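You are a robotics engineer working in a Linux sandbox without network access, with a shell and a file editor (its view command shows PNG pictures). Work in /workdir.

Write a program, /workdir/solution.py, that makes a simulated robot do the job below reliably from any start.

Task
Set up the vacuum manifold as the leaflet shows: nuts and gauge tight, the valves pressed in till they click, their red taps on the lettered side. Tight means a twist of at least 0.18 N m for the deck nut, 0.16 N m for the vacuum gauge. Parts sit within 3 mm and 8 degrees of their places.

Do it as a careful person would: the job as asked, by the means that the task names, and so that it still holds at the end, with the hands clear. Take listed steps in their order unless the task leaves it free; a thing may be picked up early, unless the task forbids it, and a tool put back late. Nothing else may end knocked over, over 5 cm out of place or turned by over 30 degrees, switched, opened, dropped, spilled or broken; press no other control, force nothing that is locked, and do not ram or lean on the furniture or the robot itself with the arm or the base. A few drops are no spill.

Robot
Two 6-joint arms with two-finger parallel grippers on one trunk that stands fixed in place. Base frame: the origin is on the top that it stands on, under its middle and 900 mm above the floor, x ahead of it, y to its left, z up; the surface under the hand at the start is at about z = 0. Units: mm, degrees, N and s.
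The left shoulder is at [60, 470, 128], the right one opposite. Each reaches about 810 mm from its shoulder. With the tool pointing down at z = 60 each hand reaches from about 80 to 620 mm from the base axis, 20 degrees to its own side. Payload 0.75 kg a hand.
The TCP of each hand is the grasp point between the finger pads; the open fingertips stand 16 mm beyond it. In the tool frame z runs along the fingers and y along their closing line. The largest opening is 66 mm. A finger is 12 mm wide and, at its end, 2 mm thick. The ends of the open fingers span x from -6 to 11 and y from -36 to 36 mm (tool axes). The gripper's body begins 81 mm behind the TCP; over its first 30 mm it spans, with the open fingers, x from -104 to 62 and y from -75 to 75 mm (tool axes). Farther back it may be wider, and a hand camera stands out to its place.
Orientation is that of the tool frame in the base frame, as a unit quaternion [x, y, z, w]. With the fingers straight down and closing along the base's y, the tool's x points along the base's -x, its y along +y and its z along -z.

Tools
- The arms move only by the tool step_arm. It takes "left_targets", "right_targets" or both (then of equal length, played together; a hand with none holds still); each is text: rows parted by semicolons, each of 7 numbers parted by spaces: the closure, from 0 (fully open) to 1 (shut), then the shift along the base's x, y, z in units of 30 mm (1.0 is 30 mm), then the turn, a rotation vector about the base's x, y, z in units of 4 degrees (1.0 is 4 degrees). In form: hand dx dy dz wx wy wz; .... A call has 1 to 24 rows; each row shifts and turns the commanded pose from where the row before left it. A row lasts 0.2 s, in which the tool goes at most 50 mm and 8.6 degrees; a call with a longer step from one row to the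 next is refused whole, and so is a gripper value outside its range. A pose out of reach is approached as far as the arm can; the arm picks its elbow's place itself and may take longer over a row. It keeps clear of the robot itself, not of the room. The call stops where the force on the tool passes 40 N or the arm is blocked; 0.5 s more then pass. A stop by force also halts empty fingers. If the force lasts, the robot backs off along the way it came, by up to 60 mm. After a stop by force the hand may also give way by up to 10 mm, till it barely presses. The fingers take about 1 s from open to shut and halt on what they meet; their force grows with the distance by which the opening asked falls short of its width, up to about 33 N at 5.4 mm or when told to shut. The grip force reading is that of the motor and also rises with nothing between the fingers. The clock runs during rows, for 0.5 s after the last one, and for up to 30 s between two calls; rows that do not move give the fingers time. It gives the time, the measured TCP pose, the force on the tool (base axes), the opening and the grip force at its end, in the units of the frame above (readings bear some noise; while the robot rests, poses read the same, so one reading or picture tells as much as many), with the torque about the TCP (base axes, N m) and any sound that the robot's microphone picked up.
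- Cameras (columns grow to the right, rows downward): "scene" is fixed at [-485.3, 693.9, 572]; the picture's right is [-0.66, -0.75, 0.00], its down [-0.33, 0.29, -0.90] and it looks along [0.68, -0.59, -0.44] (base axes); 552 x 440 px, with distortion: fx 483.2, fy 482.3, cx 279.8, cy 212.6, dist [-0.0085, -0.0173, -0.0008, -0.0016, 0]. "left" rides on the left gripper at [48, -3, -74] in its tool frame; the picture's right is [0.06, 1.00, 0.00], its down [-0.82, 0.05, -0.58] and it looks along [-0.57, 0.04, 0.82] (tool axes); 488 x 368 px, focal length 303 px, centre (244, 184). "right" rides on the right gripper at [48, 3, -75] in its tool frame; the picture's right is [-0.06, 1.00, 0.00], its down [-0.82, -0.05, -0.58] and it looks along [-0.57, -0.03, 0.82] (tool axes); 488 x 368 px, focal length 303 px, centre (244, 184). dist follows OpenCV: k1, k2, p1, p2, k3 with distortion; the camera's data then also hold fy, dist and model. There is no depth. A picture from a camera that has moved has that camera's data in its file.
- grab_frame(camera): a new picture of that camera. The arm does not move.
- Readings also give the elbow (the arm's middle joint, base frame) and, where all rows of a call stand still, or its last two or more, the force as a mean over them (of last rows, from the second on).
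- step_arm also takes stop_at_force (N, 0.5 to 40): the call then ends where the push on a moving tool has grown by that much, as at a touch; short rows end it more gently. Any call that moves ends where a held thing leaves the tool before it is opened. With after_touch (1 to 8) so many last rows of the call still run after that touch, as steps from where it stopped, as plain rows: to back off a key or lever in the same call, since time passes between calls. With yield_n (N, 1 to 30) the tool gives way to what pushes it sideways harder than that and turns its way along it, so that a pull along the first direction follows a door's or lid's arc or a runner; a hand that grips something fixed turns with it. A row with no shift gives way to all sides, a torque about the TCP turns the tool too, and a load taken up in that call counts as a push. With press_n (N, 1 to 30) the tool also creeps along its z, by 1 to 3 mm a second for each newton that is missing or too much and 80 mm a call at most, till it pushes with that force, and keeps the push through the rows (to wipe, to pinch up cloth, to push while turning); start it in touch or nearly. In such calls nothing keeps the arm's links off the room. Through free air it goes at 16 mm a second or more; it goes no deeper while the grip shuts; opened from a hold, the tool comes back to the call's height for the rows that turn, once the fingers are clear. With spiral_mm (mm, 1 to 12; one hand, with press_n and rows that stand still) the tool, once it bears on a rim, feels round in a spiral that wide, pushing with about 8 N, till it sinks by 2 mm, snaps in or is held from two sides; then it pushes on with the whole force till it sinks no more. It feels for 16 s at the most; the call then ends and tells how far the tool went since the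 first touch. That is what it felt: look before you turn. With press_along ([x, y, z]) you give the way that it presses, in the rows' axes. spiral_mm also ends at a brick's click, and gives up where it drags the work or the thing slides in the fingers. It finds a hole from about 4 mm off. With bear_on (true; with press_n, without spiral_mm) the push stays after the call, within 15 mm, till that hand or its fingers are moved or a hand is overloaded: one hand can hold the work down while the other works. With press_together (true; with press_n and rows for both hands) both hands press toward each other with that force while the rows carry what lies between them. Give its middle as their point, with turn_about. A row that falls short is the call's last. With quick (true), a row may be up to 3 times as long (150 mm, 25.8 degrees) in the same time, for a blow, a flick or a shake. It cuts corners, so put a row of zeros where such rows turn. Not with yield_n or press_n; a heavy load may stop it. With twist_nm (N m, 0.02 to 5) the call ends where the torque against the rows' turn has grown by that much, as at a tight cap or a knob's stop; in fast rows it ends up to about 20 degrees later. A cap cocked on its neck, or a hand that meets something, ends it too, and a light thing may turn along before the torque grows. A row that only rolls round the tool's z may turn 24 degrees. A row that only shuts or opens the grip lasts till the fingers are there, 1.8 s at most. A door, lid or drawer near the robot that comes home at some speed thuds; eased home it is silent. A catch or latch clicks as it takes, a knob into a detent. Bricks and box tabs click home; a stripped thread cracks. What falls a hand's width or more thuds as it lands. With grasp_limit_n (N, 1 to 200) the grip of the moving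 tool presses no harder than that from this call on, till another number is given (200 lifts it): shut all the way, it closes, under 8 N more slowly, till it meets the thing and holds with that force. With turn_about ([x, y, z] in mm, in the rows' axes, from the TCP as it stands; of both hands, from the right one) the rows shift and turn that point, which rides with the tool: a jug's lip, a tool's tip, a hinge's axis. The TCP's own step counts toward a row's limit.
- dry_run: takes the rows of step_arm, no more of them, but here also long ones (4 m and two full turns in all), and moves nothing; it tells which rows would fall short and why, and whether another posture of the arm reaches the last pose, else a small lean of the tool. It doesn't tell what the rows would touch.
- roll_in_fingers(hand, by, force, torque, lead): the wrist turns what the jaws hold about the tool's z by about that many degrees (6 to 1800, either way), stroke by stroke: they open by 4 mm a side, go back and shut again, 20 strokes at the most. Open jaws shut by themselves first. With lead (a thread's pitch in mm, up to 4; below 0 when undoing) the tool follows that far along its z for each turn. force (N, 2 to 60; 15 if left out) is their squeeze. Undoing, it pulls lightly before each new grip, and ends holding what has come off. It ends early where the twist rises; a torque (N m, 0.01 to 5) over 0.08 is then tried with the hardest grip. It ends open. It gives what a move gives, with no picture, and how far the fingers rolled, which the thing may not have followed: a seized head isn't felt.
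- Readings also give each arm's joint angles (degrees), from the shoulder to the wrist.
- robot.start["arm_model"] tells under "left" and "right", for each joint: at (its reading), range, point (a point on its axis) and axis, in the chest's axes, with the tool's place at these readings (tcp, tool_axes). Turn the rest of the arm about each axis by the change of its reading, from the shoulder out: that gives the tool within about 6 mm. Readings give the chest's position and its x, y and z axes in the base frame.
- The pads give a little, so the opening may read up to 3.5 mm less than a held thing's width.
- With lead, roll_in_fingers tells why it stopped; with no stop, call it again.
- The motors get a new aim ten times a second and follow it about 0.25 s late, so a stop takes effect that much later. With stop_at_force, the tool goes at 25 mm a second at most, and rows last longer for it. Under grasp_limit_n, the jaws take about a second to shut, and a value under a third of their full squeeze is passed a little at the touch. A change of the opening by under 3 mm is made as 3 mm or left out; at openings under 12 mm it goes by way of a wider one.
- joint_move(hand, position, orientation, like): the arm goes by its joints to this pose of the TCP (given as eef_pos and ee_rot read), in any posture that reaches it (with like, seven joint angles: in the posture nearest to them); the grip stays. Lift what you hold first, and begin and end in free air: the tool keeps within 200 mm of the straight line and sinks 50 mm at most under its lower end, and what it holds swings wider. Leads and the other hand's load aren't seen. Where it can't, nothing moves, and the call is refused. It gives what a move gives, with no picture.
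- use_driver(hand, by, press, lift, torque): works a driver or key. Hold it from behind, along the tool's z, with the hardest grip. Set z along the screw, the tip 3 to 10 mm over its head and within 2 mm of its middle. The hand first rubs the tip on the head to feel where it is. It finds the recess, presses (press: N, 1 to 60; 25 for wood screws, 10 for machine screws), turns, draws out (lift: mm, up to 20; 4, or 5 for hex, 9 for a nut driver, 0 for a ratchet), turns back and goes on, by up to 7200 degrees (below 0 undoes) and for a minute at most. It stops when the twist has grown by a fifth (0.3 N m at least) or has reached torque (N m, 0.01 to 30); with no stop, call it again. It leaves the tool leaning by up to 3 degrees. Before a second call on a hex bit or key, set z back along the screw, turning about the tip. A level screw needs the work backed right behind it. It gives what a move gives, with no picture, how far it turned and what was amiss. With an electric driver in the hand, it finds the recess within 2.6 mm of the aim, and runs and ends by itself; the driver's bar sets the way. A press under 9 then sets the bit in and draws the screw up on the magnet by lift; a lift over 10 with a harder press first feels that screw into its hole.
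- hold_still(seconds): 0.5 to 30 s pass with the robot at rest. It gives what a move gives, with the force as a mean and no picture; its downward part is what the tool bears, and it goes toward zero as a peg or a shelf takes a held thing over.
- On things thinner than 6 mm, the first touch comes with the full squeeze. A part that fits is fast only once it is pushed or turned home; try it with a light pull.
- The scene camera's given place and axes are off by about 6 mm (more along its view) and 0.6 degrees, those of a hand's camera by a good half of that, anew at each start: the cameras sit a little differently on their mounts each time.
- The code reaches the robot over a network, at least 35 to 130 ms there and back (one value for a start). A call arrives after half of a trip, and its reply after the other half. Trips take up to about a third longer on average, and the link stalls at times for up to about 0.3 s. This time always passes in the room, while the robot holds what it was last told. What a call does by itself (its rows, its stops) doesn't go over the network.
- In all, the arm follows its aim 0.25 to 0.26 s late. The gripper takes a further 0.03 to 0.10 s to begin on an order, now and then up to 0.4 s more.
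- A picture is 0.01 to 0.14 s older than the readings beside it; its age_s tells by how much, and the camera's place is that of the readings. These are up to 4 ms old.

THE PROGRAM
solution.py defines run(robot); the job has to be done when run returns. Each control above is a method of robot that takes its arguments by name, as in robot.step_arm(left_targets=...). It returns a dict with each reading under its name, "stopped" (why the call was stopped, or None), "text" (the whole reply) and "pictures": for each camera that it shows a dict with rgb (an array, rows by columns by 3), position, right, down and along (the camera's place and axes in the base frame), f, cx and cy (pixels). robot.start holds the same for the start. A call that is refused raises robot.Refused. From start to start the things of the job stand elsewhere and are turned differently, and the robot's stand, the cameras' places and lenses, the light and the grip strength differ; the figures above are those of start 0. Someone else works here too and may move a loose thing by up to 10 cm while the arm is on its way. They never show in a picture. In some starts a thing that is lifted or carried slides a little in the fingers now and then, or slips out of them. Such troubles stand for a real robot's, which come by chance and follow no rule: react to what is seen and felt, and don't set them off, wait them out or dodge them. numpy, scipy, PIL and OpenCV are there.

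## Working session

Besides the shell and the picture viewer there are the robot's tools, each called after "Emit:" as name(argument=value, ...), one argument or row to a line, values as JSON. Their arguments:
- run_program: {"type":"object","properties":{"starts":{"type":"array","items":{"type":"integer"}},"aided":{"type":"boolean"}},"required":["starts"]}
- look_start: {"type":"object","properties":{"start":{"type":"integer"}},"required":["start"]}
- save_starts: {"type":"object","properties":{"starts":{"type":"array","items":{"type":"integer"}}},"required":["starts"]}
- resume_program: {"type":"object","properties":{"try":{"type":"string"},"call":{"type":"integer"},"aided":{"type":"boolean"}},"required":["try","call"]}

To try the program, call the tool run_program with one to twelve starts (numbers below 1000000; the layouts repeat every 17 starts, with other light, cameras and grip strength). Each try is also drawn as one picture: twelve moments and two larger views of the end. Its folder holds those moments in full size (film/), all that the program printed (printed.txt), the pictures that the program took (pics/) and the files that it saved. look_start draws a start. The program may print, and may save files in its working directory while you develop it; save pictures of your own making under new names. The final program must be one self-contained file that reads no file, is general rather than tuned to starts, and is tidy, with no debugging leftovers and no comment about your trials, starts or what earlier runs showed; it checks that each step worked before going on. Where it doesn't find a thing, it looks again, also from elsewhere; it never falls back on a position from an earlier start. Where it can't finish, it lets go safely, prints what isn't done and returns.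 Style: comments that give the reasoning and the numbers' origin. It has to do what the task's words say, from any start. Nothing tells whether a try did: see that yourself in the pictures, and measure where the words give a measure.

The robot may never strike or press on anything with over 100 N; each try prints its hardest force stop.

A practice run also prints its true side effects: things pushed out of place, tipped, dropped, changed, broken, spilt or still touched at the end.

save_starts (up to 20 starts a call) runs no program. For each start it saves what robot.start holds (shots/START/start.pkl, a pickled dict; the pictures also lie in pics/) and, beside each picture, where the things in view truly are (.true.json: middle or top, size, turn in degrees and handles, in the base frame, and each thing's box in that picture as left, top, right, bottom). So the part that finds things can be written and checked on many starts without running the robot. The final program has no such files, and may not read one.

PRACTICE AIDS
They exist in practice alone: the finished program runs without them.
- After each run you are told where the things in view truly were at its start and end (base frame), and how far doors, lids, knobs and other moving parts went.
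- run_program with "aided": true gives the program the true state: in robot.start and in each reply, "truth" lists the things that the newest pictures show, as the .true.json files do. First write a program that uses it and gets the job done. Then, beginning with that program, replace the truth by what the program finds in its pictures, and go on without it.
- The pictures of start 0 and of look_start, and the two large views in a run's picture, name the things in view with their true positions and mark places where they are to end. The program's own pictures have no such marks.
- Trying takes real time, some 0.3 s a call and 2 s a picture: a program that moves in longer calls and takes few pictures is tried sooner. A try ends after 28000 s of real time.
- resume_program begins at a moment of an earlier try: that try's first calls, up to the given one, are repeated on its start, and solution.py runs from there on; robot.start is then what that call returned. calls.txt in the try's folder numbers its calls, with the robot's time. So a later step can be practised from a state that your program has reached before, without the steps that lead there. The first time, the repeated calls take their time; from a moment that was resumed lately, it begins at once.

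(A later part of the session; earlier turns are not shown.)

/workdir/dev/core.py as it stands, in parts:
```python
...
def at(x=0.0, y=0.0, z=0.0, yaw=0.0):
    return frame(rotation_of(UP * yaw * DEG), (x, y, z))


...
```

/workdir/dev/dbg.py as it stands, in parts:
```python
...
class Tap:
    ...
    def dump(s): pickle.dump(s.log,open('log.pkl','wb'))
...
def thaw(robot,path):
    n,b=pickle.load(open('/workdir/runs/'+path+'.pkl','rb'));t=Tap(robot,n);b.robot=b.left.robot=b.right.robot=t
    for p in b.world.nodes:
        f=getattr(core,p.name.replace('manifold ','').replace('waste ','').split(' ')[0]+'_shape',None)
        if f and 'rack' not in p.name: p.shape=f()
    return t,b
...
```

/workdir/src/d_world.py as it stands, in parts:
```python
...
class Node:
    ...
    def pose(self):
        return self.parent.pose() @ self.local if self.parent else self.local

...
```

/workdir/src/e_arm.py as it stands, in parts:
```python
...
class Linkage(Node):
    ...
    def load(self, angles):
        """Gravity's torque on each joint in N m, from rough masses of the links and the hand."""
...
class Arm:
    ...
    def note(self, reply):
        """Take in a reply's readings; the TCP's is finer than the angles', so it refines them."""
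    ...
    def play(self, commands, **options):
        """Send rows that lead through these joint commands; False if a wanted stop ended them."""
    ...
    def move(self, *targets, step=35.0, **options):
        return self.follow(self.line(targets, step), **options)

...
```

```bash
cd /workdir; cat dev/dbg.py dev/build.py dev/g.py; cat solution.py
```

```text
import core
from core import *
np.set_printoptions(precision=2,suppress=True,linewidth=200)
def overlay(world,pic,cam,sc=2,parts=None):
    im=cv2.resize(np.clip(pic.rgb*1.2,0,255).astype(np.uint8)[:,:,::-1],None,fx=sc,fy=sc,interpolation=cv2.INTER_CUBIC)
    for part,(P,uv,n,k) in world.sightings(pic,cam,parts or world.parts()).items():
        off=pic.search(uv,n,k,3)[0]
        for p,o in zip(uv,np.abs(off).min(1)): cv2.circle(im,tuple(((p+.5)*sc*16-8).astype(int).tolist()),6*sc,(0,255,0) if o<.9 else (0,255,255) if o<2 else (0,0,255),-1,cv2.LINE_AA,4)
    return im[::-1,::-1].copy()
def ps(T): return '(%.1f %.1f %.1f yaw %.1f tilt %.1f)'%(*T[:3,3],yaw_of(T),tilt_of(T))
def cs(c): return ' '.join('%s:%d/%d'%(p.name,v[1],v[0]) for p,v in c.items())
def grid(ims,cols):
    ims=list(ims)
    while len(ims)%cols: ims.append(np.zeros_like(ims[0]))
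    return np.vstack([np.hstack(ims[i:i+cols]) for i in range(0,len(ims),cols)])
import pickle,time,os
class Tap:
    """robot wrapper: counts and logs calls"""
    def __init__(s,robot,n=0): s.r=robot;s.start=robot.start;s.Refused=robot.Refused;s.n=n;s.log=[('start',{},robot.start)];s.verbose=False
    def __getattr__(s,name):
        def call(**kw):
            r=getattr(s.r,name)(**kw);s.n+=1;s.log.append((name,kw,r));return r
        return call
    def dump(s): pickle.dump(s.log,open('log.pkl','wb'))
class Replay:
    Refused=RuntimeError
    def __init__(s,f): s.log=pickle.load(open(f,'rb'));s.start=s.log[0][2];s.n=0
    def __getattr__(s,name):
        def call(**kw):
            s.n+=1;assert s.log[s.n][0]==name,(s.n,name,s.log[s.n][0]);return s.log[s.n][2]
        return call
def walk(b,rp):
    """yield (arm,picture) for each logged hand picture"""
    while rp.n+1<len(rp.log):
        name,kw,r=rp.log[rp.n+1]
        if name=='grab_frame' and kw['camera']!='scene':
            arm=getattr(b,kw['camera']);yield arm,arm.photo()
        else:
            rp.n+=1
            if 'left_eef_pos' in r: b.left.note(r);b.right.note(r)
def survey(b):
    for arm,views,want in((b.right,((250,-160,260,90),(250,-260,260,90),(250,-350,260,90)),[b.trough,b.funnel_rack,b.gauge,*b.nuts]),(b.left,((190,130,260,0),(250,330,230,-90),(260,380,220,0),(320,440,220,90)),[b.base,b.deck,b.rack])):
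        for v in views:
            arm.travel(pointing(*v),220);pic,c=b.look(arm)
            for th in want:
                if not th.known: b.find(th,arm,pic)
def freeze(b,name):
    t=b.robot;b.robot=b.left.robot=b.right.robot=None
    pickle.dump((t.n,b),open(name+'.pkl','wb'));print('== state',name,'call',t.n)
    b.robot=b.left.robot=b.right.robot=t
def thaw(robot,path):
    n,b=pickle.load(open('/workdir/runs/'+path+'.pkl','rb'));t=Tap(robot,n);b.robot=b.left.robot=b.right.robot=t
    for p in b.world.nodes:
        f=getattr(core,p.name.replace('manifold ','').replace('waste ','').split(' ')[0]+'_shape',None)
        if f and 'rack' not in p.name: p.shape=f()
    return t,b
def see(b,arm,tag=''):
    pic,c=b.look(arm);cv2.imwrite(f'o{b.robot.n:03d}{tag}.png',overlay(b.world,pic,arm.camera));print(b.robot.n,tag,cs(c));return pic,c
def st(arm,T=None,tag=''):
    r=arm.reply;h=arm.side
    print(arm.robot.n,tag,'t%.0f'%r['time'],'err' if T is not None else 'at',gap(T,arm.pose())/spread(1,1) if T is not None else ps(arm.pose()),'F',np.array(r[h+'_wrist_force']),'w',r[h+'_gripper_width'],r[h+'_gripper_force'],r['stopped'] or '',r.get('sound') or '')
def extra(r): print('   >',' | '.join(l for l in r['text'].split('\n') if not l.startswith(('left_','right_','time','chest','truth'))))
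def _trace(s,miss,T): print('      settle',miss,(s.links.angles-s.angles_for(T)))
import glob,sys
src=''.join(open(f).read() for f in sorted(glob.glob('/workdir/src/*.py')))
open('/workdir/dev/core.py','w').write(src.rstrip()+'\n')
if len(sys.argv)>1: open('/workdir/solution.py','w').write(src.rstrip()+'\n')
import sys,cv2,numpy as np
# g.py cols scale files... (no flipping) -> dev/m.png
cols,sc=int(sys.argv[1]),float(sys.argv[2]);ims=[]
for f in sys.argv[3:]:
    im=cv2.imread(f)
    if '/pics/' in f and 'scene' not in f: im=np.clip(im[::-1,::-1]*max(1,min(2.5,130/im.mean())),0,255).astype(np.uint8)
    im=cv2.resize(im,(int(488*sc),int(368*sc)),interpolation=cv2.INTER_AREA if im.shape[1]>488*sc else cv2.INTER_CUBIC);cv2.putText(im,f.split('/')[-1],(4,14),0,.5,(0,255,255),1);ims.append(im)
while len(ims)%cols: ims.append(np.zeros_like(ims[0]))
cv2.imwrite('/workdir/dev/m.png',np.vstack([np.hstack(ims[i:i+cols]) for i in range(0,len(ims),cols)]))
import sys; sys.path.insert(0,'/workdir/dev')
from dbg import *
import dbg
Arm.trace=dbg._trace
def run(robot):
    t=Tap(robot);b=Bench(t);R=b.right;L=b.left
    try:
        survey(b);R.travel(pointing(300,-380,220,30),200);freeze(b,'s0')
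        tr=b.trough
        x,y=tr.pose()[:2,3];yaw=yaw_of(tr.pose())-90
        L.travel(pointing(x,y+70,130,yaw,25),200);pic,c=see(b,L);b.find(tr,L,pic)
        G=lambda dz:tr.pose()@pointing(0,0,34+dz,-90,20)@at(-2.4,0,-15)
        L.set_opening(36);L.move(G(40));see(b,L);L.settle(G(18));see(b,L)
        L.move(G(0),step=8);st(L,G(0));L.set_opening(0);st(L,G(0));tr.hand_to(L.tool,spread(1,1));see(b,L);print(ps(tr.pose()))
        L.move(at(z=40)@L.pose(),step=15);tr.loosen(spread(1,3));see(b,L);print(ps(tr.pose()))
        P=lambda z:b.base.pose()@at(BODY_X,0,z,180)@inv(tr.local)
        L.travel(P(85),160);tr.loosen(spread(1,3));see(b,L);print(ps(tr.pose()))
        L.settle(P(66));see(b,L);L.settle(P(65));freeze(b,'s1')
        L.move(P(30),step=8);st(L,P(30));see(b,L)
        L.move(P(8),step=5,stop_at_force=10);st(L,P(8));see(b,L);print(ps(tr.pose()))
        L.set_opening(24);tr.hand_to(b.base,spread(2,2));L.move(at(z=50)@L.pose(),step=15);see(b,L);print(ps(tr.local));freeze(b,'s2')
        d=b.deck;G=lambda dz:d.pose()@pointing(0,0,2.5+dz,0)@at(-2.4,0,-17)
        L.set_opening(66);L.travel(G(70),180);see(b,L);L.settle(G(16));see(b,L);L.settle(G(14))
        L.move(G(0),step=7);st(L,G(0));L.set_opening(0);st(L,G(0));d.hand_to(L.tool,spread(1,1));see(b,L);print(ps(d.pose()))
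        L.move(at(z=40)@L.pose(),step=15);d.loosen(spread(1,3));see(b,L);print(ps(d.pose()),ps(d.local))
        P=lambda z:b.base.pose()@at(BODY_X,0,z,0)@inv(d.local)
        L.travel(P(120),150);d.loosen(spread(.3,1));see(b,L);print(ps(d.local))
        L.settle(P(90));see(b,L);L.settle(P(88));see(b,L);print(ps(d.local));freeze(b,'s3')
        L.move(P(72),step=3,stop_at_force=10);st(L,P(72));see(b,L);print(ps(inv(b.base.pose())@d.pose()))
    finally: t.dump()
```

```bash
cd /workdir; ls start0/pics runs/010_start0 runs/010_start0/pics | head -120; cat runs/010_start0/printed.txt | cut -c1-220
```

```text
runs/010_start0:
calls.txt
film
film.png
log.pkl
o018.png
o021.png
o026.png
o029.png
o031.png
o033.png
o036.png
o042.png
o044.png
o047.png
o050.png
o055.png
o062.png
o064.png
o066.png
o071.png
o074.png
o076.png
pics
printed.txt
s0.pkl
s1.pkl
s2.pkl
s3.pkl
solution.py

runs/010_start0/pics:
000_left.json
000_left.png
000_right.json
000_right.png
000_scene.json
000_scene.png
002_right.json
002_right.png
005_right.json
005_right.png
007_right.json
007_right.png
009_left.json
009_left.png
012_left.json
012_left.png
015_left.json
015_left.png
018_left.json
018_left.png
023_left.json
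023_left.png
026_left.json
026_left.png
032_left.json
032_left.png
036_left.json
036_left.png
038_left.json
038_left.png
041_left.json
041_left.png
044_left.json
044_left.png
051_left.json
051_left.png
054_left.json
054_left.png
057_left.json
057_left.png
061_left.json
061_left.png
067_left.json
067_left.png
075_left.json
075_left.png
077_left.json
077_left.png
080_left.json
080_left.png
086_left.json
086_left.png
089_left.json
089_left.png
091_left.json
091_left.png

start0/pics:
000_left.json
000_left.png
000_right.json
000_right.png
000_scene.json
000_scene.png
== state s0 call 15
18  waste trough:414/506 funnel rack:76/77 funnel 1:7/7 funnel 4:65/87 gauge:82/91
21  waste trough:378/458 funnel rack:79/79 funnel 2:6/14 funnel 4:61/80 gauge:71/89
      settle [-2.8   1.82 -1.39] [ 0.14 -0.42  0.99  0.16 -0.4   0.25]
      settle [ 1.11 -0.05  0.74] [-0.09 -0.07  0.03 -0.04 -0.13 -0.15]
      settle [-1.53 -0.73  0.22] [ 0.23 -0.04  0.07 -0.24 -0.11  0.45]
      settle [ 0.87  1.2  -0.83] [-0.1  -0.03  0.19 -0.05 -0.    0.15]
26  waste trough:357/418 funnel rack:58/58 funnel 4:76/92 gauge:62/89
27  t51 err [ 0.53  0.72 -0.04  0.   -0.02 -0.07] F [ 1.1 -3.3  3.6] w 36.0 0.1  
28  t53 err [ 0.21  0.81 -2.29  0.21 -0.12 -0.12] F [0.5 4.4 4.1] w 11.0 33.3  
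29  waste trough:208/244 gauge:34/41
(268.2 -92.0 0.1 yaw 28.0 tilt 0.2)
31  gauge:30/37
(267.6 -91.0 31.4 yaw 27.8 tilt 1.1)
33  manifold base:44/61
(288.2 183.9 100.4 yaw 76.2 tilt 1.2)
      settle [-0.63  0.55  0.67] [-0.05 -0.22  0.09  0.22  0.07 -0.13]
      settle [ 0.02 -0.16  0.57] [-0.05 -0.13  0.04  0.11 -0.12 -0.23]
36  manifold base:161/171
      settle [-0.44 -0.21 -0.35] [ 0.18  0.06  0.03 -0.22  0.03  0.46]
      settle [ 0.69  0.89 -0.73] [-0.16  0.05  0.09 -0.04 -0.08 -0.24]
      settle [ 0.7  -1.55 -0.18] [ 0.02  0.26 -0.25 -0.   -0.1   0.06]
      settle [-0.47  0.16  1.  ] [ 0.06 -0.1  -0.11  0.07  0.3  -0.14]
== state s1 call 40
41  t69 err [ 0.36  1.09 -1.17  0.25 -0.12  0.15] F [-0.3 -1.8  3.1] w 11.0 33.0  
42  manifold base:169/170
43  t71 err [ 0.62  0.25  5.44 -0.47 -0.41  0.08] F [-1.2  0.2  1.9] w 11.0 33.3 stopped in row 5 (left hand): the force on the tool changed by as much as was asked; the commanded pose now lies on the row's line, as far 
44  manifold base:194/211
(289.7 186.1 13.9 yaw 75.9 tilt 0.9)
47  
(-29.6 0.6 14.0 yaw -179.9 tilt 0.8)
== state s2 call 47
50  deck:358/358 valve rack:46/46 valve 2:17/21 valve 3:131/142 manifold base:115/147
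      settle [ 2.3  -0.23 -0.37] [-0.39  0.34 -0.3   0.4  -0.2  -0.65]
      settle [ 0.95 -0.94  0.84] [ 0.19  0.33 -0.58 -0.11  0.63  0.25]
      settle [-0.79  1.62 -1.51] [-0.28 -0.02  0.4   0.01 -0.42 -0.45]
      settle [ 0.27 -1.19  0.92] [ 0.17 -0.04 -0.19  0.08  0.2   0.35]
55  deck:381/381 manifold base:46/68
      settle [-0.69  0.54  1.41] [-0.12 -0.5   0.22  0.11  0.05 -0.39]
      settle [ 0.29  0.52 -0.17] [-0.12  0.15 -0.13 -0.02  0.15  0.21]
      settle [-0.21  1.05 -0.17] [-0.05 -0.02  0.07 -0.24  0.03 -0.29]
      settle [ 0.7  -1.19 -1.16] [ 0.22  0.33 -0.09 -0.06 -0.28  0.41]
60  t92 err [ 0.12 -0.25  1.11  0.15 -0.06  0.08] F [ 0.5 -0.1  4.3] w 65.6 0.0  
61  t94 err [-0.47 -0.14  0.19  0.17  0.    0.07] F [1.  0.3 4.9] w 57.6 32.9  
62  deck:368/378
(299.3 378.2 -0.5 yaw -1.7 tilt 0.3)
64  deck:365/376 manifold base:68/110 valve rack:32/32 valve 3:35/57
(301.0 378.9 40.3 yaw -2.1 tilt 0.5) (2.3 -0.0 20.4 yaw -180.0 tilt 0.2)
66  deck:366/378
(2.3 -0.0 20.5 yaw -180.0 tilt 0.2)
      settle [-2.05 -0.5  -0.53] [0.19 0.01 0.1  0.2  0.09 0.27]
      settle [ 0.89 -0.83 -0.88] [ 0.12  0.21 -0.09 -0.29 -0.21  0.07]
      settle [-2.89  1.37  0.3 ] [ 0.22 -0.58  0.7   0.01 -0.22  0.17]
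      settle [ 0.35 -1.1   0.59] [ 0.01  0.11 -0.27  0.11  0.1  -0.03]
71  deck:367/378
      settle [ 2.01 -0.53 -1.1 ] [-0.44  0.36 -0.26  0.45 -0.12 -0.14]
      settle [ 0.09  0.25 -0.27] [ 0.05 -0.03  0.09 -0.15 -0.09 -0.45]
74  deck:368/379
(2.3 -0.0 20.5 yaw -180.0 tilt 0.2)
== state s3 call 74
75  t111 err [-1.78  1.05 12.22  0.11  0.12  0.25] F [-3.2  2.4 -3.2] w 57.6 32.9 stopped in row 4 (left hand): the force on the tool changed by as much as was asked; the commanded pose now lies on the row's line, as far
76  deck:370/379
(-30.6 -2.0 84.2 yaw 0.3 tilt 0.2)
```

View /workdir/start0/pics/000_scene.png

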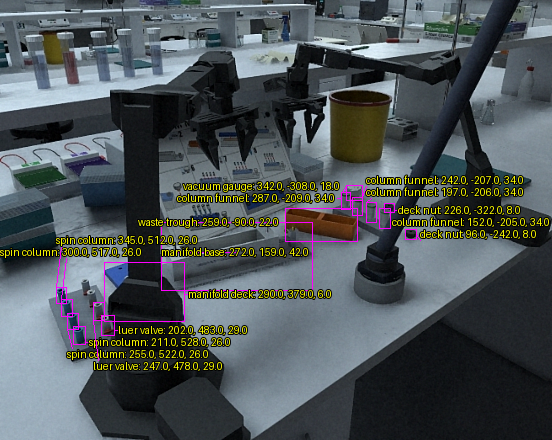

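```bash
cd /workdir; python dev/g.py 3 1 runs/010_start0/o018.png runs/010_start0/o026.png runs/010_start0/o042.png runs/010_start0/o047.png runs/010_start0/o050.png runs/010_start0/o055.png runs/010_start0/o064.png runs/010_start0/o071.png runs/010_start0/o076.png; cat runs/010_start0/calls.txt | cut -c1-150 | tail -20; cat shots/0/*scene*.true.json 2>/dev/null | head -50; ls shots shots/0
```

```text
57 87.9 s step_arm
58 89.3 s step_arm
59 90.8 s step_arm
60 91.8 s step_arm
61 93.5 s step_arm
62 93.6 s grab_frame
63 95.1 s step_arm
64 95.2 s grab_frame
65 100.2 s step_arm
66 100.3 s grab_frame
67 101.9 s step_arm
68 103.3 s step_arm
69 104.8 s step_arm
70 106.2 s step_arm
71 106.3 s grab_frame
72 107.9 s step_arm
73 109.3 s step_arm
74 109.4 s grab_frame
75 111.0 s step_arm
76 111.2 s grab_frame
shots:
0
1
10
11
12
13
14
15
16
2
3
4
5
6
7
8
9

shots/0:
pics
start.pkl
```

View /workdir/dev/m.png

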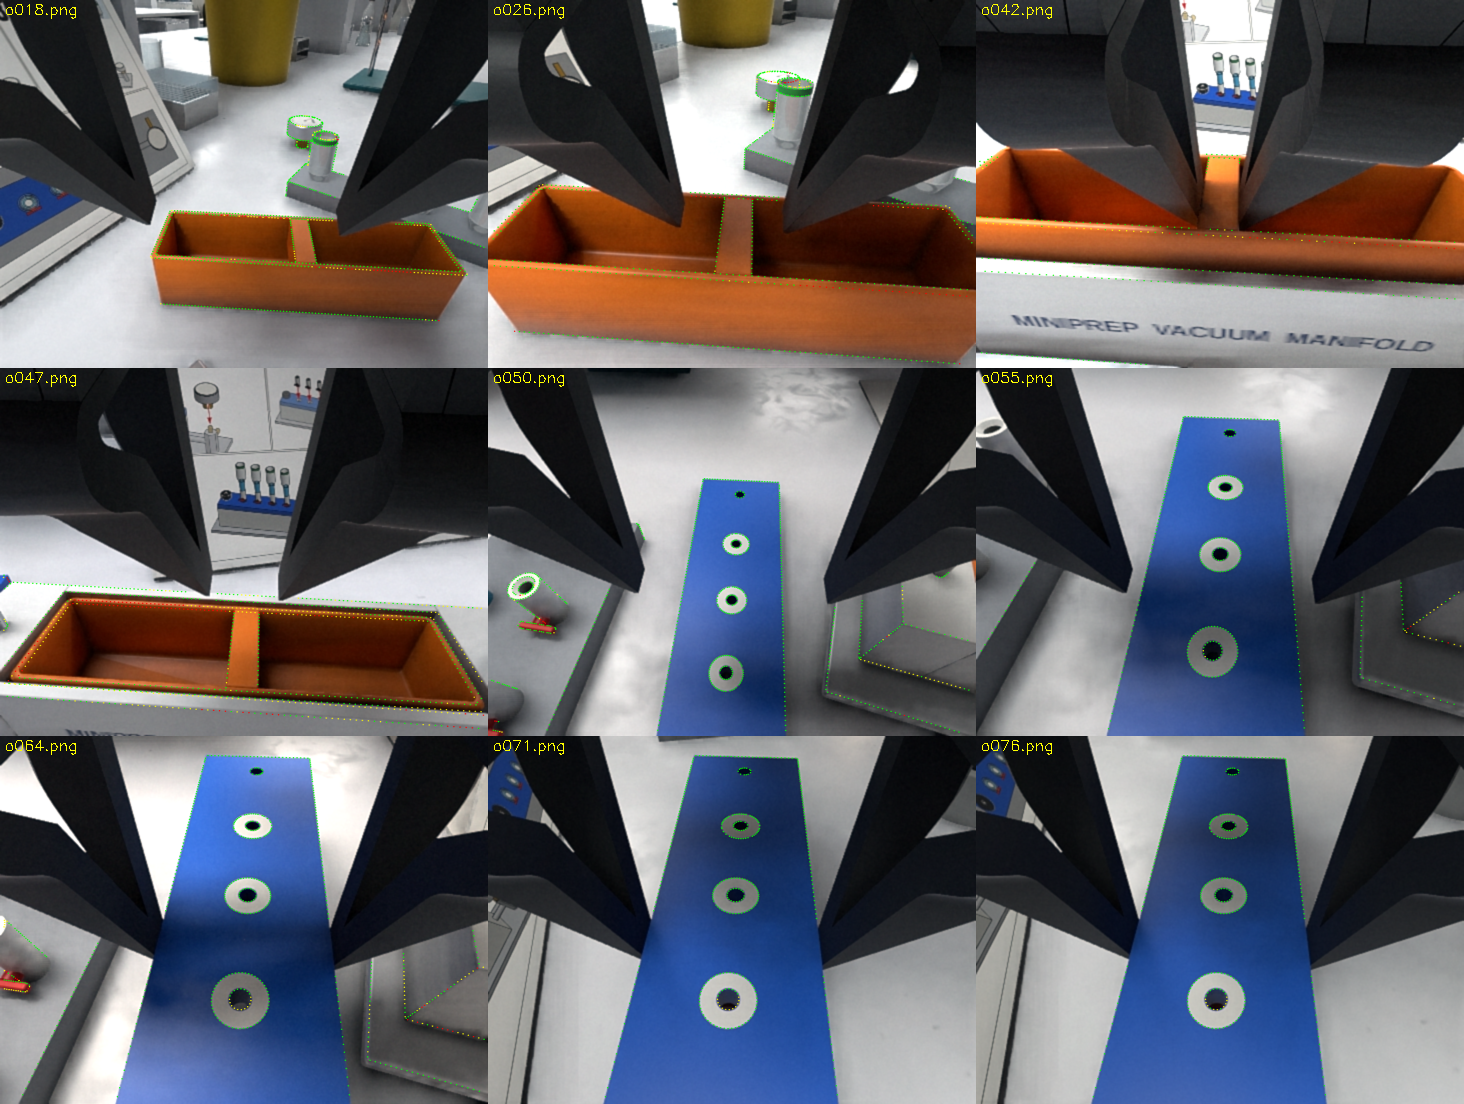

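```bash
cd /workdir; python dev/build.py; cat > solution.py <<'E'
import sys; sys.path.insert(0,'/workdir/dev')
from dbg import *
def run(robot):
    t,b=thaw(robot,'010_start0/s3');L=b.left
    try:
        L.move(at(z=40)@L.pose(),step=15)
        c0=L.command.copy();sg=np.array([1,1,1,1,1,1.])
        for inc in (.05,.1,.2,.4):
            L.play([c0-3*sg]*2+[c0-2*sg,c0-sg,c0]);a0=L.links.angles.copy()
            print('inc',inc,'start',a0-c0)
            for k in range(1,11):
                L.play([c0+inc*k*sg]);print('  ',L.links.angles-a0-inc*k*sg)
            L.note(t.hold_still(seconds=2));print(' hold',L.links.angles-a0-inc*k*sg)
        for rows,tag in (([-3,-3,0],'fast'),([-3,-3,-2,-1,0],'med'),([-3,-3,-1.5,-1,-.5,-.25,0],'slow'),([-3,-3,-1.5,-1,-.75,-.5,-.3,-.2,-.1,0,0],'vslow')):
            for k in range(5):
                L.play([c0+r*sg for r in rows]);print(tag,L.links.angles-c0,L.reply['left_eef_pos'])
    finally: t.dump()
E
```

```text
(no output)
```

Emit:
resume_program(
  try="010_start0",
  call=74,
)

```text
start 0: the program ran to its end; ended at 206 s after 69 calls; force stops 0; side effects: vm deck is still touched; vm deck does not stay where it was left; picture: runs/011_start0/film.png
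truly, at the start (base frame, mm): manifold base middle [272.0, 159.0, 42.0], turned -104.0 degrees; waste trough middle [259.0, -90.0, 22.0], turned 28.0 degrees; manifold deck middle [290.0, 379.0, 6.0], turned -1.0 degrees; spin column middle [211.0, 528.0, 26.0], turned -97.0 degrees; column funnel middle [152.0, -205.0, 34.0], turned -92.0 degrees; spin column middle [255.0, 522.0, 26.0], turned -97.0 degrees; column funnel middle [197.0, -206.0, 34.0], turned -92.0 degrees; spin column middle [300.0, 517.0, 26.0], turned -97.0 degrees; column funnel middle [242.0, -207.0, 34.0], turned -92.0 degrees; spin column middle [345.0, 512.0, 26.0], turned -97.0 degrees; column funnel middle [287.0, -209.0, 34.0], turned -92.0 degrees; deck nut middle [96.0, -242.0, 8.0], turned -82.0 degrees; deck nut middle [226.0, -322.0, 8.0], turned -101.0 degrees; vacuum gauge middle [342.0, -308.0, 18.0], turned -58.0 degrees; luer valve middle [202.0, 483.0, 29.0], turned -97.0 degrees; luer valve middle [247.0, 478.0, 29.0], turned -97.0 degrees
truly, at the end (base frame, mm): manifold base middle [272.0, 159.0, 42.0], turned -104.0 degrees; waste trough middle [280.0, 189.0, 36.0], turned 76.0 degrees; manifold deck middle [288.0, 188.0, 151.0], turned -104.0 degrees; spin column middle [211.0, 528.0, 26.0], turned -97.0 degrees; column funnel middle [152.0, -205.0, 34.0], turned -92.0 degrees; spin column middle [255.0, 522.0, 26.0], turned -97.0 degrees; column funnel middle [197.0, -206.0, 34.0], turned -92.0 degrees; spin column middle [300.0, 517.0, 26.0], turned -97.0 degrees; column funnel middle [242.0, -207.0, 34.0], turned -92.0 degrees; spin column middle [345.0, 512.0, 26.0], turned -97.0 degrees; column funnel middle [287.0, -209.0, 34.0], turned -92.0 degrees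; deck nut middle [96.0, -242.0, 8.0], turned -82.0 degrees; deck nut middle [226.0, -322.0, 8.0], turned -101.0 degrees; vacuum gauge middle [342.0, -308.0, 18.0], turned -58.0 degrees; luer valve middle [202.0, 483.0, 29.0], turned -97.0 degrees; luer valve middle [247.0, 478.0, 29.0], turned -97.0 degrees
6 -0.14  0.12  0.19 -0.1 ]
   [ 0.2   0.12 -0.14 -0.    0.12  0.  ]
   [ 0.08  0.19  0.06 -0.11  0.08 -0.1 ]
   [ 0.1  0.1 -0.   0.1  0.1 -0.2]
 hold [ 0.13  0.16  0.1   0.11  0.12 -0.2 ]
inc 0.2 start [-0.22 -0.88 -1.28 -0.29  0.59 -0.2 ]
   [ 0.06 -0.04  0.18 -0.12 -0.09  0.  ]
   [-0.05 -0.03  0.31  0.07 -0.28  0.1 ]
   [-0.18 -0.19  0.43 -0.09 -0.29 -0.  ]
   [ 0.07 -0.1   0.46 -0.26 -0.36  0.1 ]
   [-0.12 -0.19  0.63 -0.01 -0.49  0.  ]
   [ 0.05 -0.12  0.55 -0.17 -0.45  0.1 ]
   [-0.12 -0.03  0.51 -0.01 -0.47  0.  ]
   [-0.1   0.21  0.31 -0.2  -0.29 -0.1 ]
   [-0.09  0.08  0.54  0.11 -0.36  0.3 ]
   [ 0.09 -0.12  0.85 -0.1  -0.45  0.4 ]
 hold [ 0.11  0.1   0.82 -0.09 -0.29  0.4 ]
inc 0.4 start [-0.6  -0.77 -0.98 -0.08  0.14 -0.7 ]
   [ 0.44  0.06 -0.12 -0.23  0.06  0.9 ]
   [ 0.44 -0.04  0.03 -0.23 -0.01  0.8 ]
   [ 0.31 -0.07 -0.08 -0.4   0.09  0.6 ]
   [ 0.25 -0.03  0.21 -0.23 -0.13  0.7 ]
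   [ 0.37  0.06  0.19 -0.12 -0.04  0.9 ]
   [ 0.53  0.09 -0.15 -0.44  0.18  0.9 ]
   [ 0.27 -0.16  0.04 -0.21  0.    0.5 ]
   [ 0.64 -0.29  0.04 -0.48  0.06  0.9 ]
   [ 0.58 -0.01 -0.22 -0.51  0.24  1.2 ]
   [ 0.36 -0.44  0.13 -0.32  0.09  0.8 ]
 hold [ 0.49 -0.32  0.17 -0.3   0.33  0.9 ]
fast [-0.24 -1.4  -0.33 -0.2  -0.06  0.1 ] [289.2, 192.7, 164.7]
fast [-0.1  -1.04 -0.37 -0.28 -0.17  0.1 ] [289.2, 191.7, 162.6]
fast [-0.21 -0.99 -0.46 -0.38  0.01 -0.2 ] [289.9, 192.5, 162.8]
fast [-0.35 -0.73 -1.56 -0.4   0.73 -0.1 ] [292.3, 191.0, 166.8]
fast [-0.71 -0.99 -1.26 -0.38  0.41 -0.5 ] [293.7, 192.7, 166.9]
med [-0.61 -0.82 -1.4  -0.28  0.7  -0.3 ] [292.8, 192.3, 166.5]
med [-0.59 -0.55 -1.14 -0.37  0.01 -0.1 ] [293.8, 191.3, 163.5]
med [-0.51 -0.62 -1.16 -0.08  0.23 -0.6 ] [292.2, 191.0, 164.0]
med [-0.64 -0.64 -1.34 -0.2   0.15 -0.8 ] [293.8, 190.9, 165.1]
med [-0.24 -0.85 -0.99 -0.3   0.32 -0.2 ] [290.7, 191.3, 164.6]
slow [-0.43 -0.87 -0.81 -0.1   0.02 -0.5 ] [291.2, 191.5, 163.8]
slow [-0.6  -0.63 -0.98 -0.18  0.02 -0.2 ] [292.8, 191.6, 163.2]
slow [-0.41 -0.65 -1.12 -0.28  0.37 -0.1 ] [291.8, 191.5, 164.0]
slow [-0.74 -0.68 -1.05  0.    0.17 -0.4 ] [292.9, 192.0, 163.8]
slow [-0.67 -0.57 -0.93 -0.06 -0.08 -0.4 ] [292.9, 191.5, 162.5]
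vslow [-0.33 -0.68 -0.66 -0.09  0.01  0.  ] [290.4, 191.5, 161.8]
vslow [-0.61 -0.6  -0.85 -0.08  0.03 -0.5 ] [292.2, 191.9, 162.3]
vslow [-0.32 -0.53 -0.98 -0.39  0.52  0.1 ] [291.0, 192.2, 162.6]
vslow [-0.56 -0.34 -1.24 -0.31  0.45 -0.3 ] [292.9, 191.8, 162.7]
vslow [-0.38 -0.51 -1.16 -0.37  0.02 -0.  ] [292.8, 190.4, 163.4]
```

```bash
cd /workdir; head -30 runs/011_start0/printed.txt; python - <<'E'
import pickle
log=pickle.load(open('/workdir/runs/011_start0/log.pkl','rb'))
print(log[3][1]);print(log[3][2]['text'])
for n,kw,r in log[2:16]:
    print(n,r['time'],r['left_joint angles'],r['left_eef_pos'],r['left_ee_rot'],r['left_wrist_force'], r['right_joint angles'], r['right_eef_pos'])
E
```

```text
inc 0.05 start [-0.31 -0.89 -0.85 -0.38  0.02  0.  ]
   [ 0.18  0.01  0.05  0.01 -0.02  0.25]
   [0.3  0.29 0.09 0.1  0.4  0.2 ]
   [0.26 0.26 0.06 0.16 0.35 0.15]
   [0.21 0.26 0.06 0.1  0.24 0.1 ]
   [0.26 0.23 0.11 0.05 0.23 0.05]
   [0.41 0.16 0.26 0.   0.2  0.2 ]
   [0.35 0.14 0.25 0.25 0.15 0.05]
   [0.26 0.18 0.21 0.18 0.42 0.  ]
   [ 0.22  0.14  0.17  0.14  0.37 -0.05]
   [ 0.3   0.09  0.18  0.1   0.3  -0.  ]
 hold [ 0.33  0.1   0.24  0.12  0.33 -0.  ]
inc 0.1 start [-0.33 -0.74 -1.04 -0.29  0.1   0.  ]
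   [ 0.2   0.12  0.18 -0.1   0.03  0.2 ]
   [0.21 0.24 0.06 0.2  0.2  0.2 ]
   [0.2  0.18 0.   0.1  0.17 0.2 ]
   [ 0.3   0.17 -0.06 -0.    0.17  0.2 ]
   [ 0.23  0.03 -0.04 -0.08  0.11  0.1 ]
   [ 0.22  0.36 -0.11  0.21  0.22 -0.  ]
   [ 0.13  0.26 -0.14  0.12  0.19 -0.1 ]
   [ 0.2   0.12 -0.14 -0.    0.12  0.  ]
   [ 0.08  0.19  0.06 -0.11  0.08 -0.1 ]
   [ 0.1  0.1 -0.   0.1  0.1 -0.2]
 hold [ 0.13  0.16  0.1   0.11  0.12 -0.2 ]
inc 0.2 start [-0.22 -0.88 -1.28 -0.29  0.59 -0.2 ]
   [ 0.06 -0.04  0.18 -0.12 -0.09  0.  ]
   [-0.05 -0.03  0.31  0.07 -0.28  0.1 ]
   [-0.18 -0.19  0.43 -0.09 -0.29 -0.  ]
   [ 0.07 -0.1   0.46 -0.26 -0.36  0.1 ]
   [-0.12 -0.19  0.63 -0.01 -0.49  0.  ]
{'left_targets': '1.00000 -0.02040 0.00043 -0.01909 0.02209 0.03161 0.00376'}
time: 113.3
left_eef_pos: [289.9, 190.8, 163.3]
left_ee_rot: [0.795, 0.605, 0.033, 0.008]
left_wrist_force: [0.7, -0.7, 1.4]
left_wrist_torque: [-0.06, -0.08, -0.05]
left_gripper_width: 57.6
left_gripper_force: 32.9
left_joint angles: [52.7, 1.1, 0.0, 101.3, -3.9, 76.7, -51.9]
left_elbow: [99.1, 417.9, 427.2]
right_eef_pos: [295.7, -382.1, 213.1]
right_ee_rot: [-0.235, 0.971, -0.021, -0.03]
right_wrist_force: [-0.6, 0.0, 0.1]
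right_wrist_torque: [-0.02, 0.02, 0.04]
right_gripper_width: 66.0
right_gripper_force: 0.1
right_joint angles: [21.9, -17.8, 0.0, 111.5, -1.9, 90.0, -5.3]
right_elbow: [28.0, -482.9, 432.0]
left joints allow a turn about the tool's z of: [120.0, -220.0]
chest position: [-0.0, -0.0, 127.9]
chest axes: [[1.0, 0.0, 0.0], [0.0, 1.0, 0.0], [0.0, 0.0, 1.0]]
step_arm 112.5 [52.4, 1.0, 0.0, 101.2, -4.0, 76.7, -52.2] [291.5, 191.4, 164.2] [0.795, 0.605, 0.034, 0.01] [1.2, -0.4, 0.8] [21.9, -17.8, 0.0, 111.5, -1.9, 90.0, -5.3] [295.7, -382.1, 213.1]
step_arm 113.3 [52.7, 1.1, 0.0, 101.3, -3.9, 76.7, -51.9] [289.9, 190.8, 163.3] [0.795, 0.605, 0.033, 0.008] [0.7, -0.7, 1.4] [21.9, -17.8, 0.0, 111.5, -1.9, 90.0, -5.3] [295.7, -382.1, 213.1]
step_arm 114.4 [52.8, 1.4, 0.0, 101.4, -3.8, 77.2, -51.9] [287.6, 191.3, 160.7] [0.795, 0.605, 0.032, 0.0] [-2.3, 0.2, 0.4] [21.9, -17.8, 0.0, 111.5, -1.9, 90.0, -5.3] [295.7, -382.1, 213.1]
step_arm 115.2 [52.8, 1.4, 0.0, 101.4, -3.7, 77.2, -51.9] [287.2, 191.1, 160.5] [0.795, 0.605, 0.031, 0.0] [-0.8, 1.1, 0.5] [21.9, -17.8, 0.0, 111.5, -1.9, 90.0, -5.3] [295.7, -382.1, 213.1]
step_arm 116.0 [52.8, 1.4, 0.0, 101.5, -3.7, 77.2, -51.9] [287.2, 191.1, 159.9] [0.795, 0.605, 0.031, -0.001] [2.6, -0.9, 1.4] [21.9, -17.8, 0.0, 111.5, -1.9, 90.0, -5.3] [295.7, -382.1, 213.1]
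step_arm 116.8 [52.9, 1.5, 0.0, 101.6, -3.7, 77.2, -51.9] [286.4, 191.2, 159.3] [0.796, 0.605, 0.031, -0.001] [2.5, -1.9, 2.1] [21.9, -17.8, 0.0, 111.5, -1.9, 90.0, -5.3] [295.7, -382.1, 213.1]
step_arm 117.6 [53.1, 1.5, 0.0, 101.8, -3.7, 77.2, -51.7] [284.8, 191.2, 158.4] [0.796, 0.605, 0.031, -0.003] [2.3, -2.6, 1.4] [21.9, -17.8, 0.0, 111.5, -1.9, 90.0, -5.3] [295.7, -382.1, 213.1]
step_arm 118.5 [53.1, 1.5, 0.0, 101.8, -3.4, 77.2, -51.8] [283.9, 190.8, 157.9] [0.796, 0.604, 0.029, -0.003] [1.3, -1.5, 1.3] [21.9, -17.8, 0.0, 111.5, -1.9, 90.0, -5.3] [295.7, -382.1, 213.1]
step_arm 119.3 [53.1, 1.6, 0.0, 101.8, -3.4, 77.5, -51.8] [283.5, 191.9, 157.3] [0.796, 0.604, 0.028, -0.007] [-3.2, 3.8, -2.2] [21.9, -17.8, 0.0, 111.5, -1.9, 90.0, -5.3] [295.7, -382.1, 213.1]
step_arm 120.1 [53.1, 1.6, 0.0, 101.8, -3.4, 77.5, -51.8] [283.4, 191.9, 157.2] [0.796, 0.604, 0.029, -0.008] [-1.6, 2.6, -1.5] [21.9, -17.8, 0.0, 111.5, -1.9, 90.0, -5.3] [295.7, -382.1, 213.1]
step_arm 120.9 [53.2, 1.6, 0.0, 101.9, -3.4, 77.5, -51.7] [282.6, 191.5, 156.9] [0.796, 0.604, 0.029, -0.008] [1.8, -0.7, 1.9] [21.9, -17.8, 0.0, 111.5, -1.9, 90.0, -5.3] [295.7, -382.1, 213.1]
hold_still 123.5 [53.2, 1.6, 0.0, 101.9, -3.4, 77.5, -51.7] [282.2, 191.7, 156.5] [0.796, 0.604, 0.029, -0.009] [-0.4, 1.5, -0.8] [21.9, -17.8, 0.0, 111.5, -1.9, 90.0, -5.3] [295.7, -382.1, 213.0]
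step_arm 125.4 [52.4, 1.1, 0.0, 101.0, -3.9, 76.8, -52.2] [291.8, 190.8, 164.2] [0.795, 0.606, 0.034, 0.009] [1.9, -0.5, 0.8] [21.9, -17.8, 0.0, 111.5, -1.9, 90.0, -5.3] [295.7, -382.1, 213.0]
step_arm 126.2 [52.7, 1.4, 0.0, 101.3, -3.9, 76.9, -51.9] [289.4, 190.9, 161.4] [0.795, 0.605, 0.033, 0.004] [-1.8, 1.1, -1.2] [21.9, -17.8, 0.0, 111.5, -1.9, 90.0, -5.3] [295.7, -382.1, 213.0]
```

```bash
cd /workdir; cat > solution.py <<'E'
import sys; sys.path.insert(0,'/workdir/dev')
from dbg import *
def run(robot):
    t,b=thaw(robot,'010_start0/s3');L=b.left
    def show(tag):
        r=L.reply;print(tag,r['time'],L.links.angles-c0,r['left_eef_pos'],r['left_wrist_force'],r['left_wrist_torque'],r['right_wrist_force'])
    try:
        L.move(at(z=40)@L.pose(),step=15)
        c0=L.command.copy();sg=np.array([1,1,1,1,1,1.])
        for rep in range(2):
            L.play([c0+r*sg for r in (-3,-3,-2,-1,0)]);show('move')
            for k in range(8): L.note(t.hold_still(seconds=.5));show('hold')
            L.play([c0+r*sg for r in (-3,-3,-2,-1,0)]);show('move')
            for k in range(8): L.play([c0]);show('zero')
        L.play([c0+r*sg for r in (-3,-3,-2,-1,0)]);show('move')
        for k in range(12): L.play([c0+.002*(k+1)]);show('tiny')
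        for k in range(6): L.note(t.hold_still(seconds=5));show('hold5')
    finally: t.dump()
E
```

```text
(no output)
```

Emit:
resume_program(
  try="010_start0",
  call=74,
)

```text
start 0: the program ran to its end; ended at 195 s after 56 calls; force stops 0; side effects: vm deck is still touched; picture: runs/012_start0/film.png
truly, at the start (base frame, mm): manifold base middle [272.0, 159.0, 42.0], turned -104.0 degrees; waste trough middle [259.0, -90.0, 22.0], turned 28.0 degrees; manifold deck middle [290.0, 379.0, 6.0], turned -1.0 degrees; spin column middle [211.0, 528.0, 26.0], turned -97.0 degrees; column funnel middle [152.0, -205.0, 34.0], turned -92.0 degrees; spin column middle [255.0, 522.0, 26.0], turned -97.0 degrees; column funnel middle [197.0, -206.0, 34.0], turned -92.0 degrees; spin column middle [300.0, 517.0, 26.0], turned -97.0 degrees; column funnel middle [242.0, -207.0, 34.0], turned -92.0 degrees; spin column middle [345.0, 512.0, 26.0], turned -97.0 degrees; column funnel middle [287.0, -209.0, 34.0], turned -92.0 degrees; deck nut middle [96.0, -242.0, 8.0], turned -82.0 degrees; deck nut middle [226.0, -322.0, 8.0], turned -101.0 degrees; vacuum gauge middle [342.0, -308.0, 18.0], turned -58.0 degrees; luer valve middle [202.0, 483.0, 29.0], turned -97.0 degrees; luer valve middle [247.0, 478.0, 29.0], turned -97.0 degrees
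truly, at the end (base frame, mm): manifold base middle [272.0, 159.0, 42.0], turned -104.0 degrees; waste trough middle [280.0, 189.0, 36.0], turned 76.0 degrees; manifold deck middle [284.0, 189.0, 145.0], turned -104.0 degrees; spin column middle [211.0, 528.0, 26.0], turned -97.0 degrees; column funnel middle [152.0, -205.0, 34.0], turned -92.0 degrees; spin column middle [255.0, 522.0, 26.0], turned -97.0 degrees; column funnel middle [197.0, -206.0, 34.0], turned -92.0 degrees; spin column middle [300.0, 517.0, 26.0], turned -97.0 degrees; column funnel middle [242.0, -207.0, 34.0], turned -92.0 degrees; spin column middle [345.0, 512.0, 26.0], turned -97.0 degrees; column funnel middle [287.0, -209.0, 34.0], turned -92.0 degrees; deck nut middle [96.0, -242.0, 8.0], turned -82.0 degrees; deck nut middle [226.0, -322.0, 8.0], turned -101.0 degrees; vacuum gauge middle [342.0, -308.0, 18.0], turned -58.0 degrees; luer valve middle [202.0, 483.0, 29.0], turned -97.0 degrees; luer valve middle [247.0, 478.0, 29.0], turned -97.0 degrees
2 ] [290.1, 191.0, 162.2] [-0.1, 0.6, 0.2] [-0.08, -0.14, -0.06] [-0.8, -0.1, -0.2]
move 151.0 [-0.41 -0.42 -1.24 -0.28 -0.02 -0.2 ] [293.0, 190.0, 163.1] [1.3, -0.2, 0.4] [-0.12, -0.16, -0.04] [0.6, 1.4, -0.4]
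tiny 151.8 [-0.3  -0.33 -1.14 -0.18  0.14 -0.2 ] [291.6, 190.1, 162.0] [0.9, -0.4, 0.7] [-0.09, -0.16, -0.07] [0.1, 0.1, 0.7]
tiny 152.6 [-0.26 -0.27 -1.15 -0.21  0.21 -0.2 ] [291.4, 190.1, 161.7] [1.7, -0.1, 0.9] [-0.13, -0.13, -0.07] [-1.0, 0.4, 0.6]
tiny 153.4 [-0.25 -0.3  -1.08 -0.2   0.2  -0.2 ] [291.1, 190.3, 161.5] [2.1, -1.3, 0.0] [-0.12, -0.2, -0.04] [-0.1, 0.3, -0.2]
tiny 154.2 [-0.24 -0.28 -1.05 -0.2   0.21 -0.2 ] [291.0, 190.4, 161.2] [0.7, -0.5, 1.3] [-0.1, -0.17, -0.02] [0.5, -0.3, 0.5]
tiny 155.1 [-0.24 -0.28 -1.01 -0.19  0.24 -0.2 ] [290.8, 190.6, 161.0] [1.0, -2.2, 0.6] [-0.1, -0.16, 0.01] [-0.7, 0.3, 0.3]
tiny 155.9 [-0.23 -0.27 -0.98 -0.19  0.28 -0.2 ] [290.6, 190.8, 160.8] [-0.2, -0.9, -0.7] [-0.11, -0.15, 0.0] [0.3, 0.2, -1.1]
tiny 156.7 [-0.23 -0.26 -0.97 -0.19  0.29 -0.2 ] [290.5, 190.8, 160.7] [0.1, 0.2, -0.9] [-0.08, -0.16, -0.04] [-0.3, 0.5, 0.0]
tiny 157.5 [-0.22 -0.23 -0.97 -0.19  0.33 -0.2 ] [290.4, 190.9, 160.5] [0.5, 0.2, 1.1] [-0.06, -0.13, -0.07] [0.0, 0.4, 0.0]
tiny 158.3 [-0.22 -0.24 -0.92 -0.19  0.3  -0.2 ] [290.3, 191.0, 160.3] [1.6, -0.2, -0.1] [-0.03, -0.06, -0.03] [-0.4, -0.5, -0.4]
tiny 159.2 [-0.22 -0.23 -0.9  -0.19  0.31 -0.2 ] [290.2, 191.1, 160.1] [0.7, -1.1, -0.7] [-0.04, -0.09, -0.04] [-0.4, -0.5, 0.4]
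tiny 160.0 [-0.21 -0.22 -0.88 -0.18  0.31 -0.2 ] [290.1, 191.1, 160.0] [0.5, 0.6, -1.0] [0.0, -0.12, -0.01] [-0.5, -0.4, 0.8]
tiny 160.8 [-0.2  -0.21 -0.87 -0.17  0.31 -0.2 ] [290.0, 191.1, 159.8] [0.0, -0.4, -0.2] [-0.02, -0.05, -0.02] [0.2, -0.6, 0.3]
hold5 166.4 [-0.17 -0.21 -0.74 -0.16  0.34 -0.1 ] [289.4, 191.5, 159.2] [0.0, 1.0, -1.6] [0.02, -0.04, 0.0] [-0.4, -0.3, 0.3]
hold5 172.1 [-0.17 -0.18 -0.69 -0.11  0.34 -0.1 ] [289.1, 191.6, 158.7] [-0.5, 0.7, -1.6] [0.01, -0.05, -0.03] [0.3, -0.4, 0.0]
hold5 177.7 [-0.17 -0.13 -0.67 -0.11  0.33 -0.1 ] [289.1, 191.6, 158.3] [-0.6, 0.3, -1.3] [0.04, -0.05, -0.02] [-0.4, -0.5, 0.4]
hold5 183.3 [-0.15 -0.11 -0.66 -0.1   0.32 -0.1 ] [289.0, 191.5, 158.1] [-0.9, 1.7, -2.2] [0.05, 0.0, -0.03] [0.7, 0.1, -0.2]
hold5 188.9 [-0.14 -0.09 -0.65 -0.1   0.32 -0.1 ] [288.9, 191.5, 157.9] [-1.1, 0.2, -1.5] [0.04, -0.04, -0.03] [0.4, 0.1, -0.9]
hold5 194.5 [-0.14 -0.06 -0.66 -0.1   0.35 -0.1 ] [288.9, 191.5, 157.8] [-0.8, 1.6, -0.9] [-0.02, -0.04, -0.01] [-1.0, 0.4, 0.2]
```

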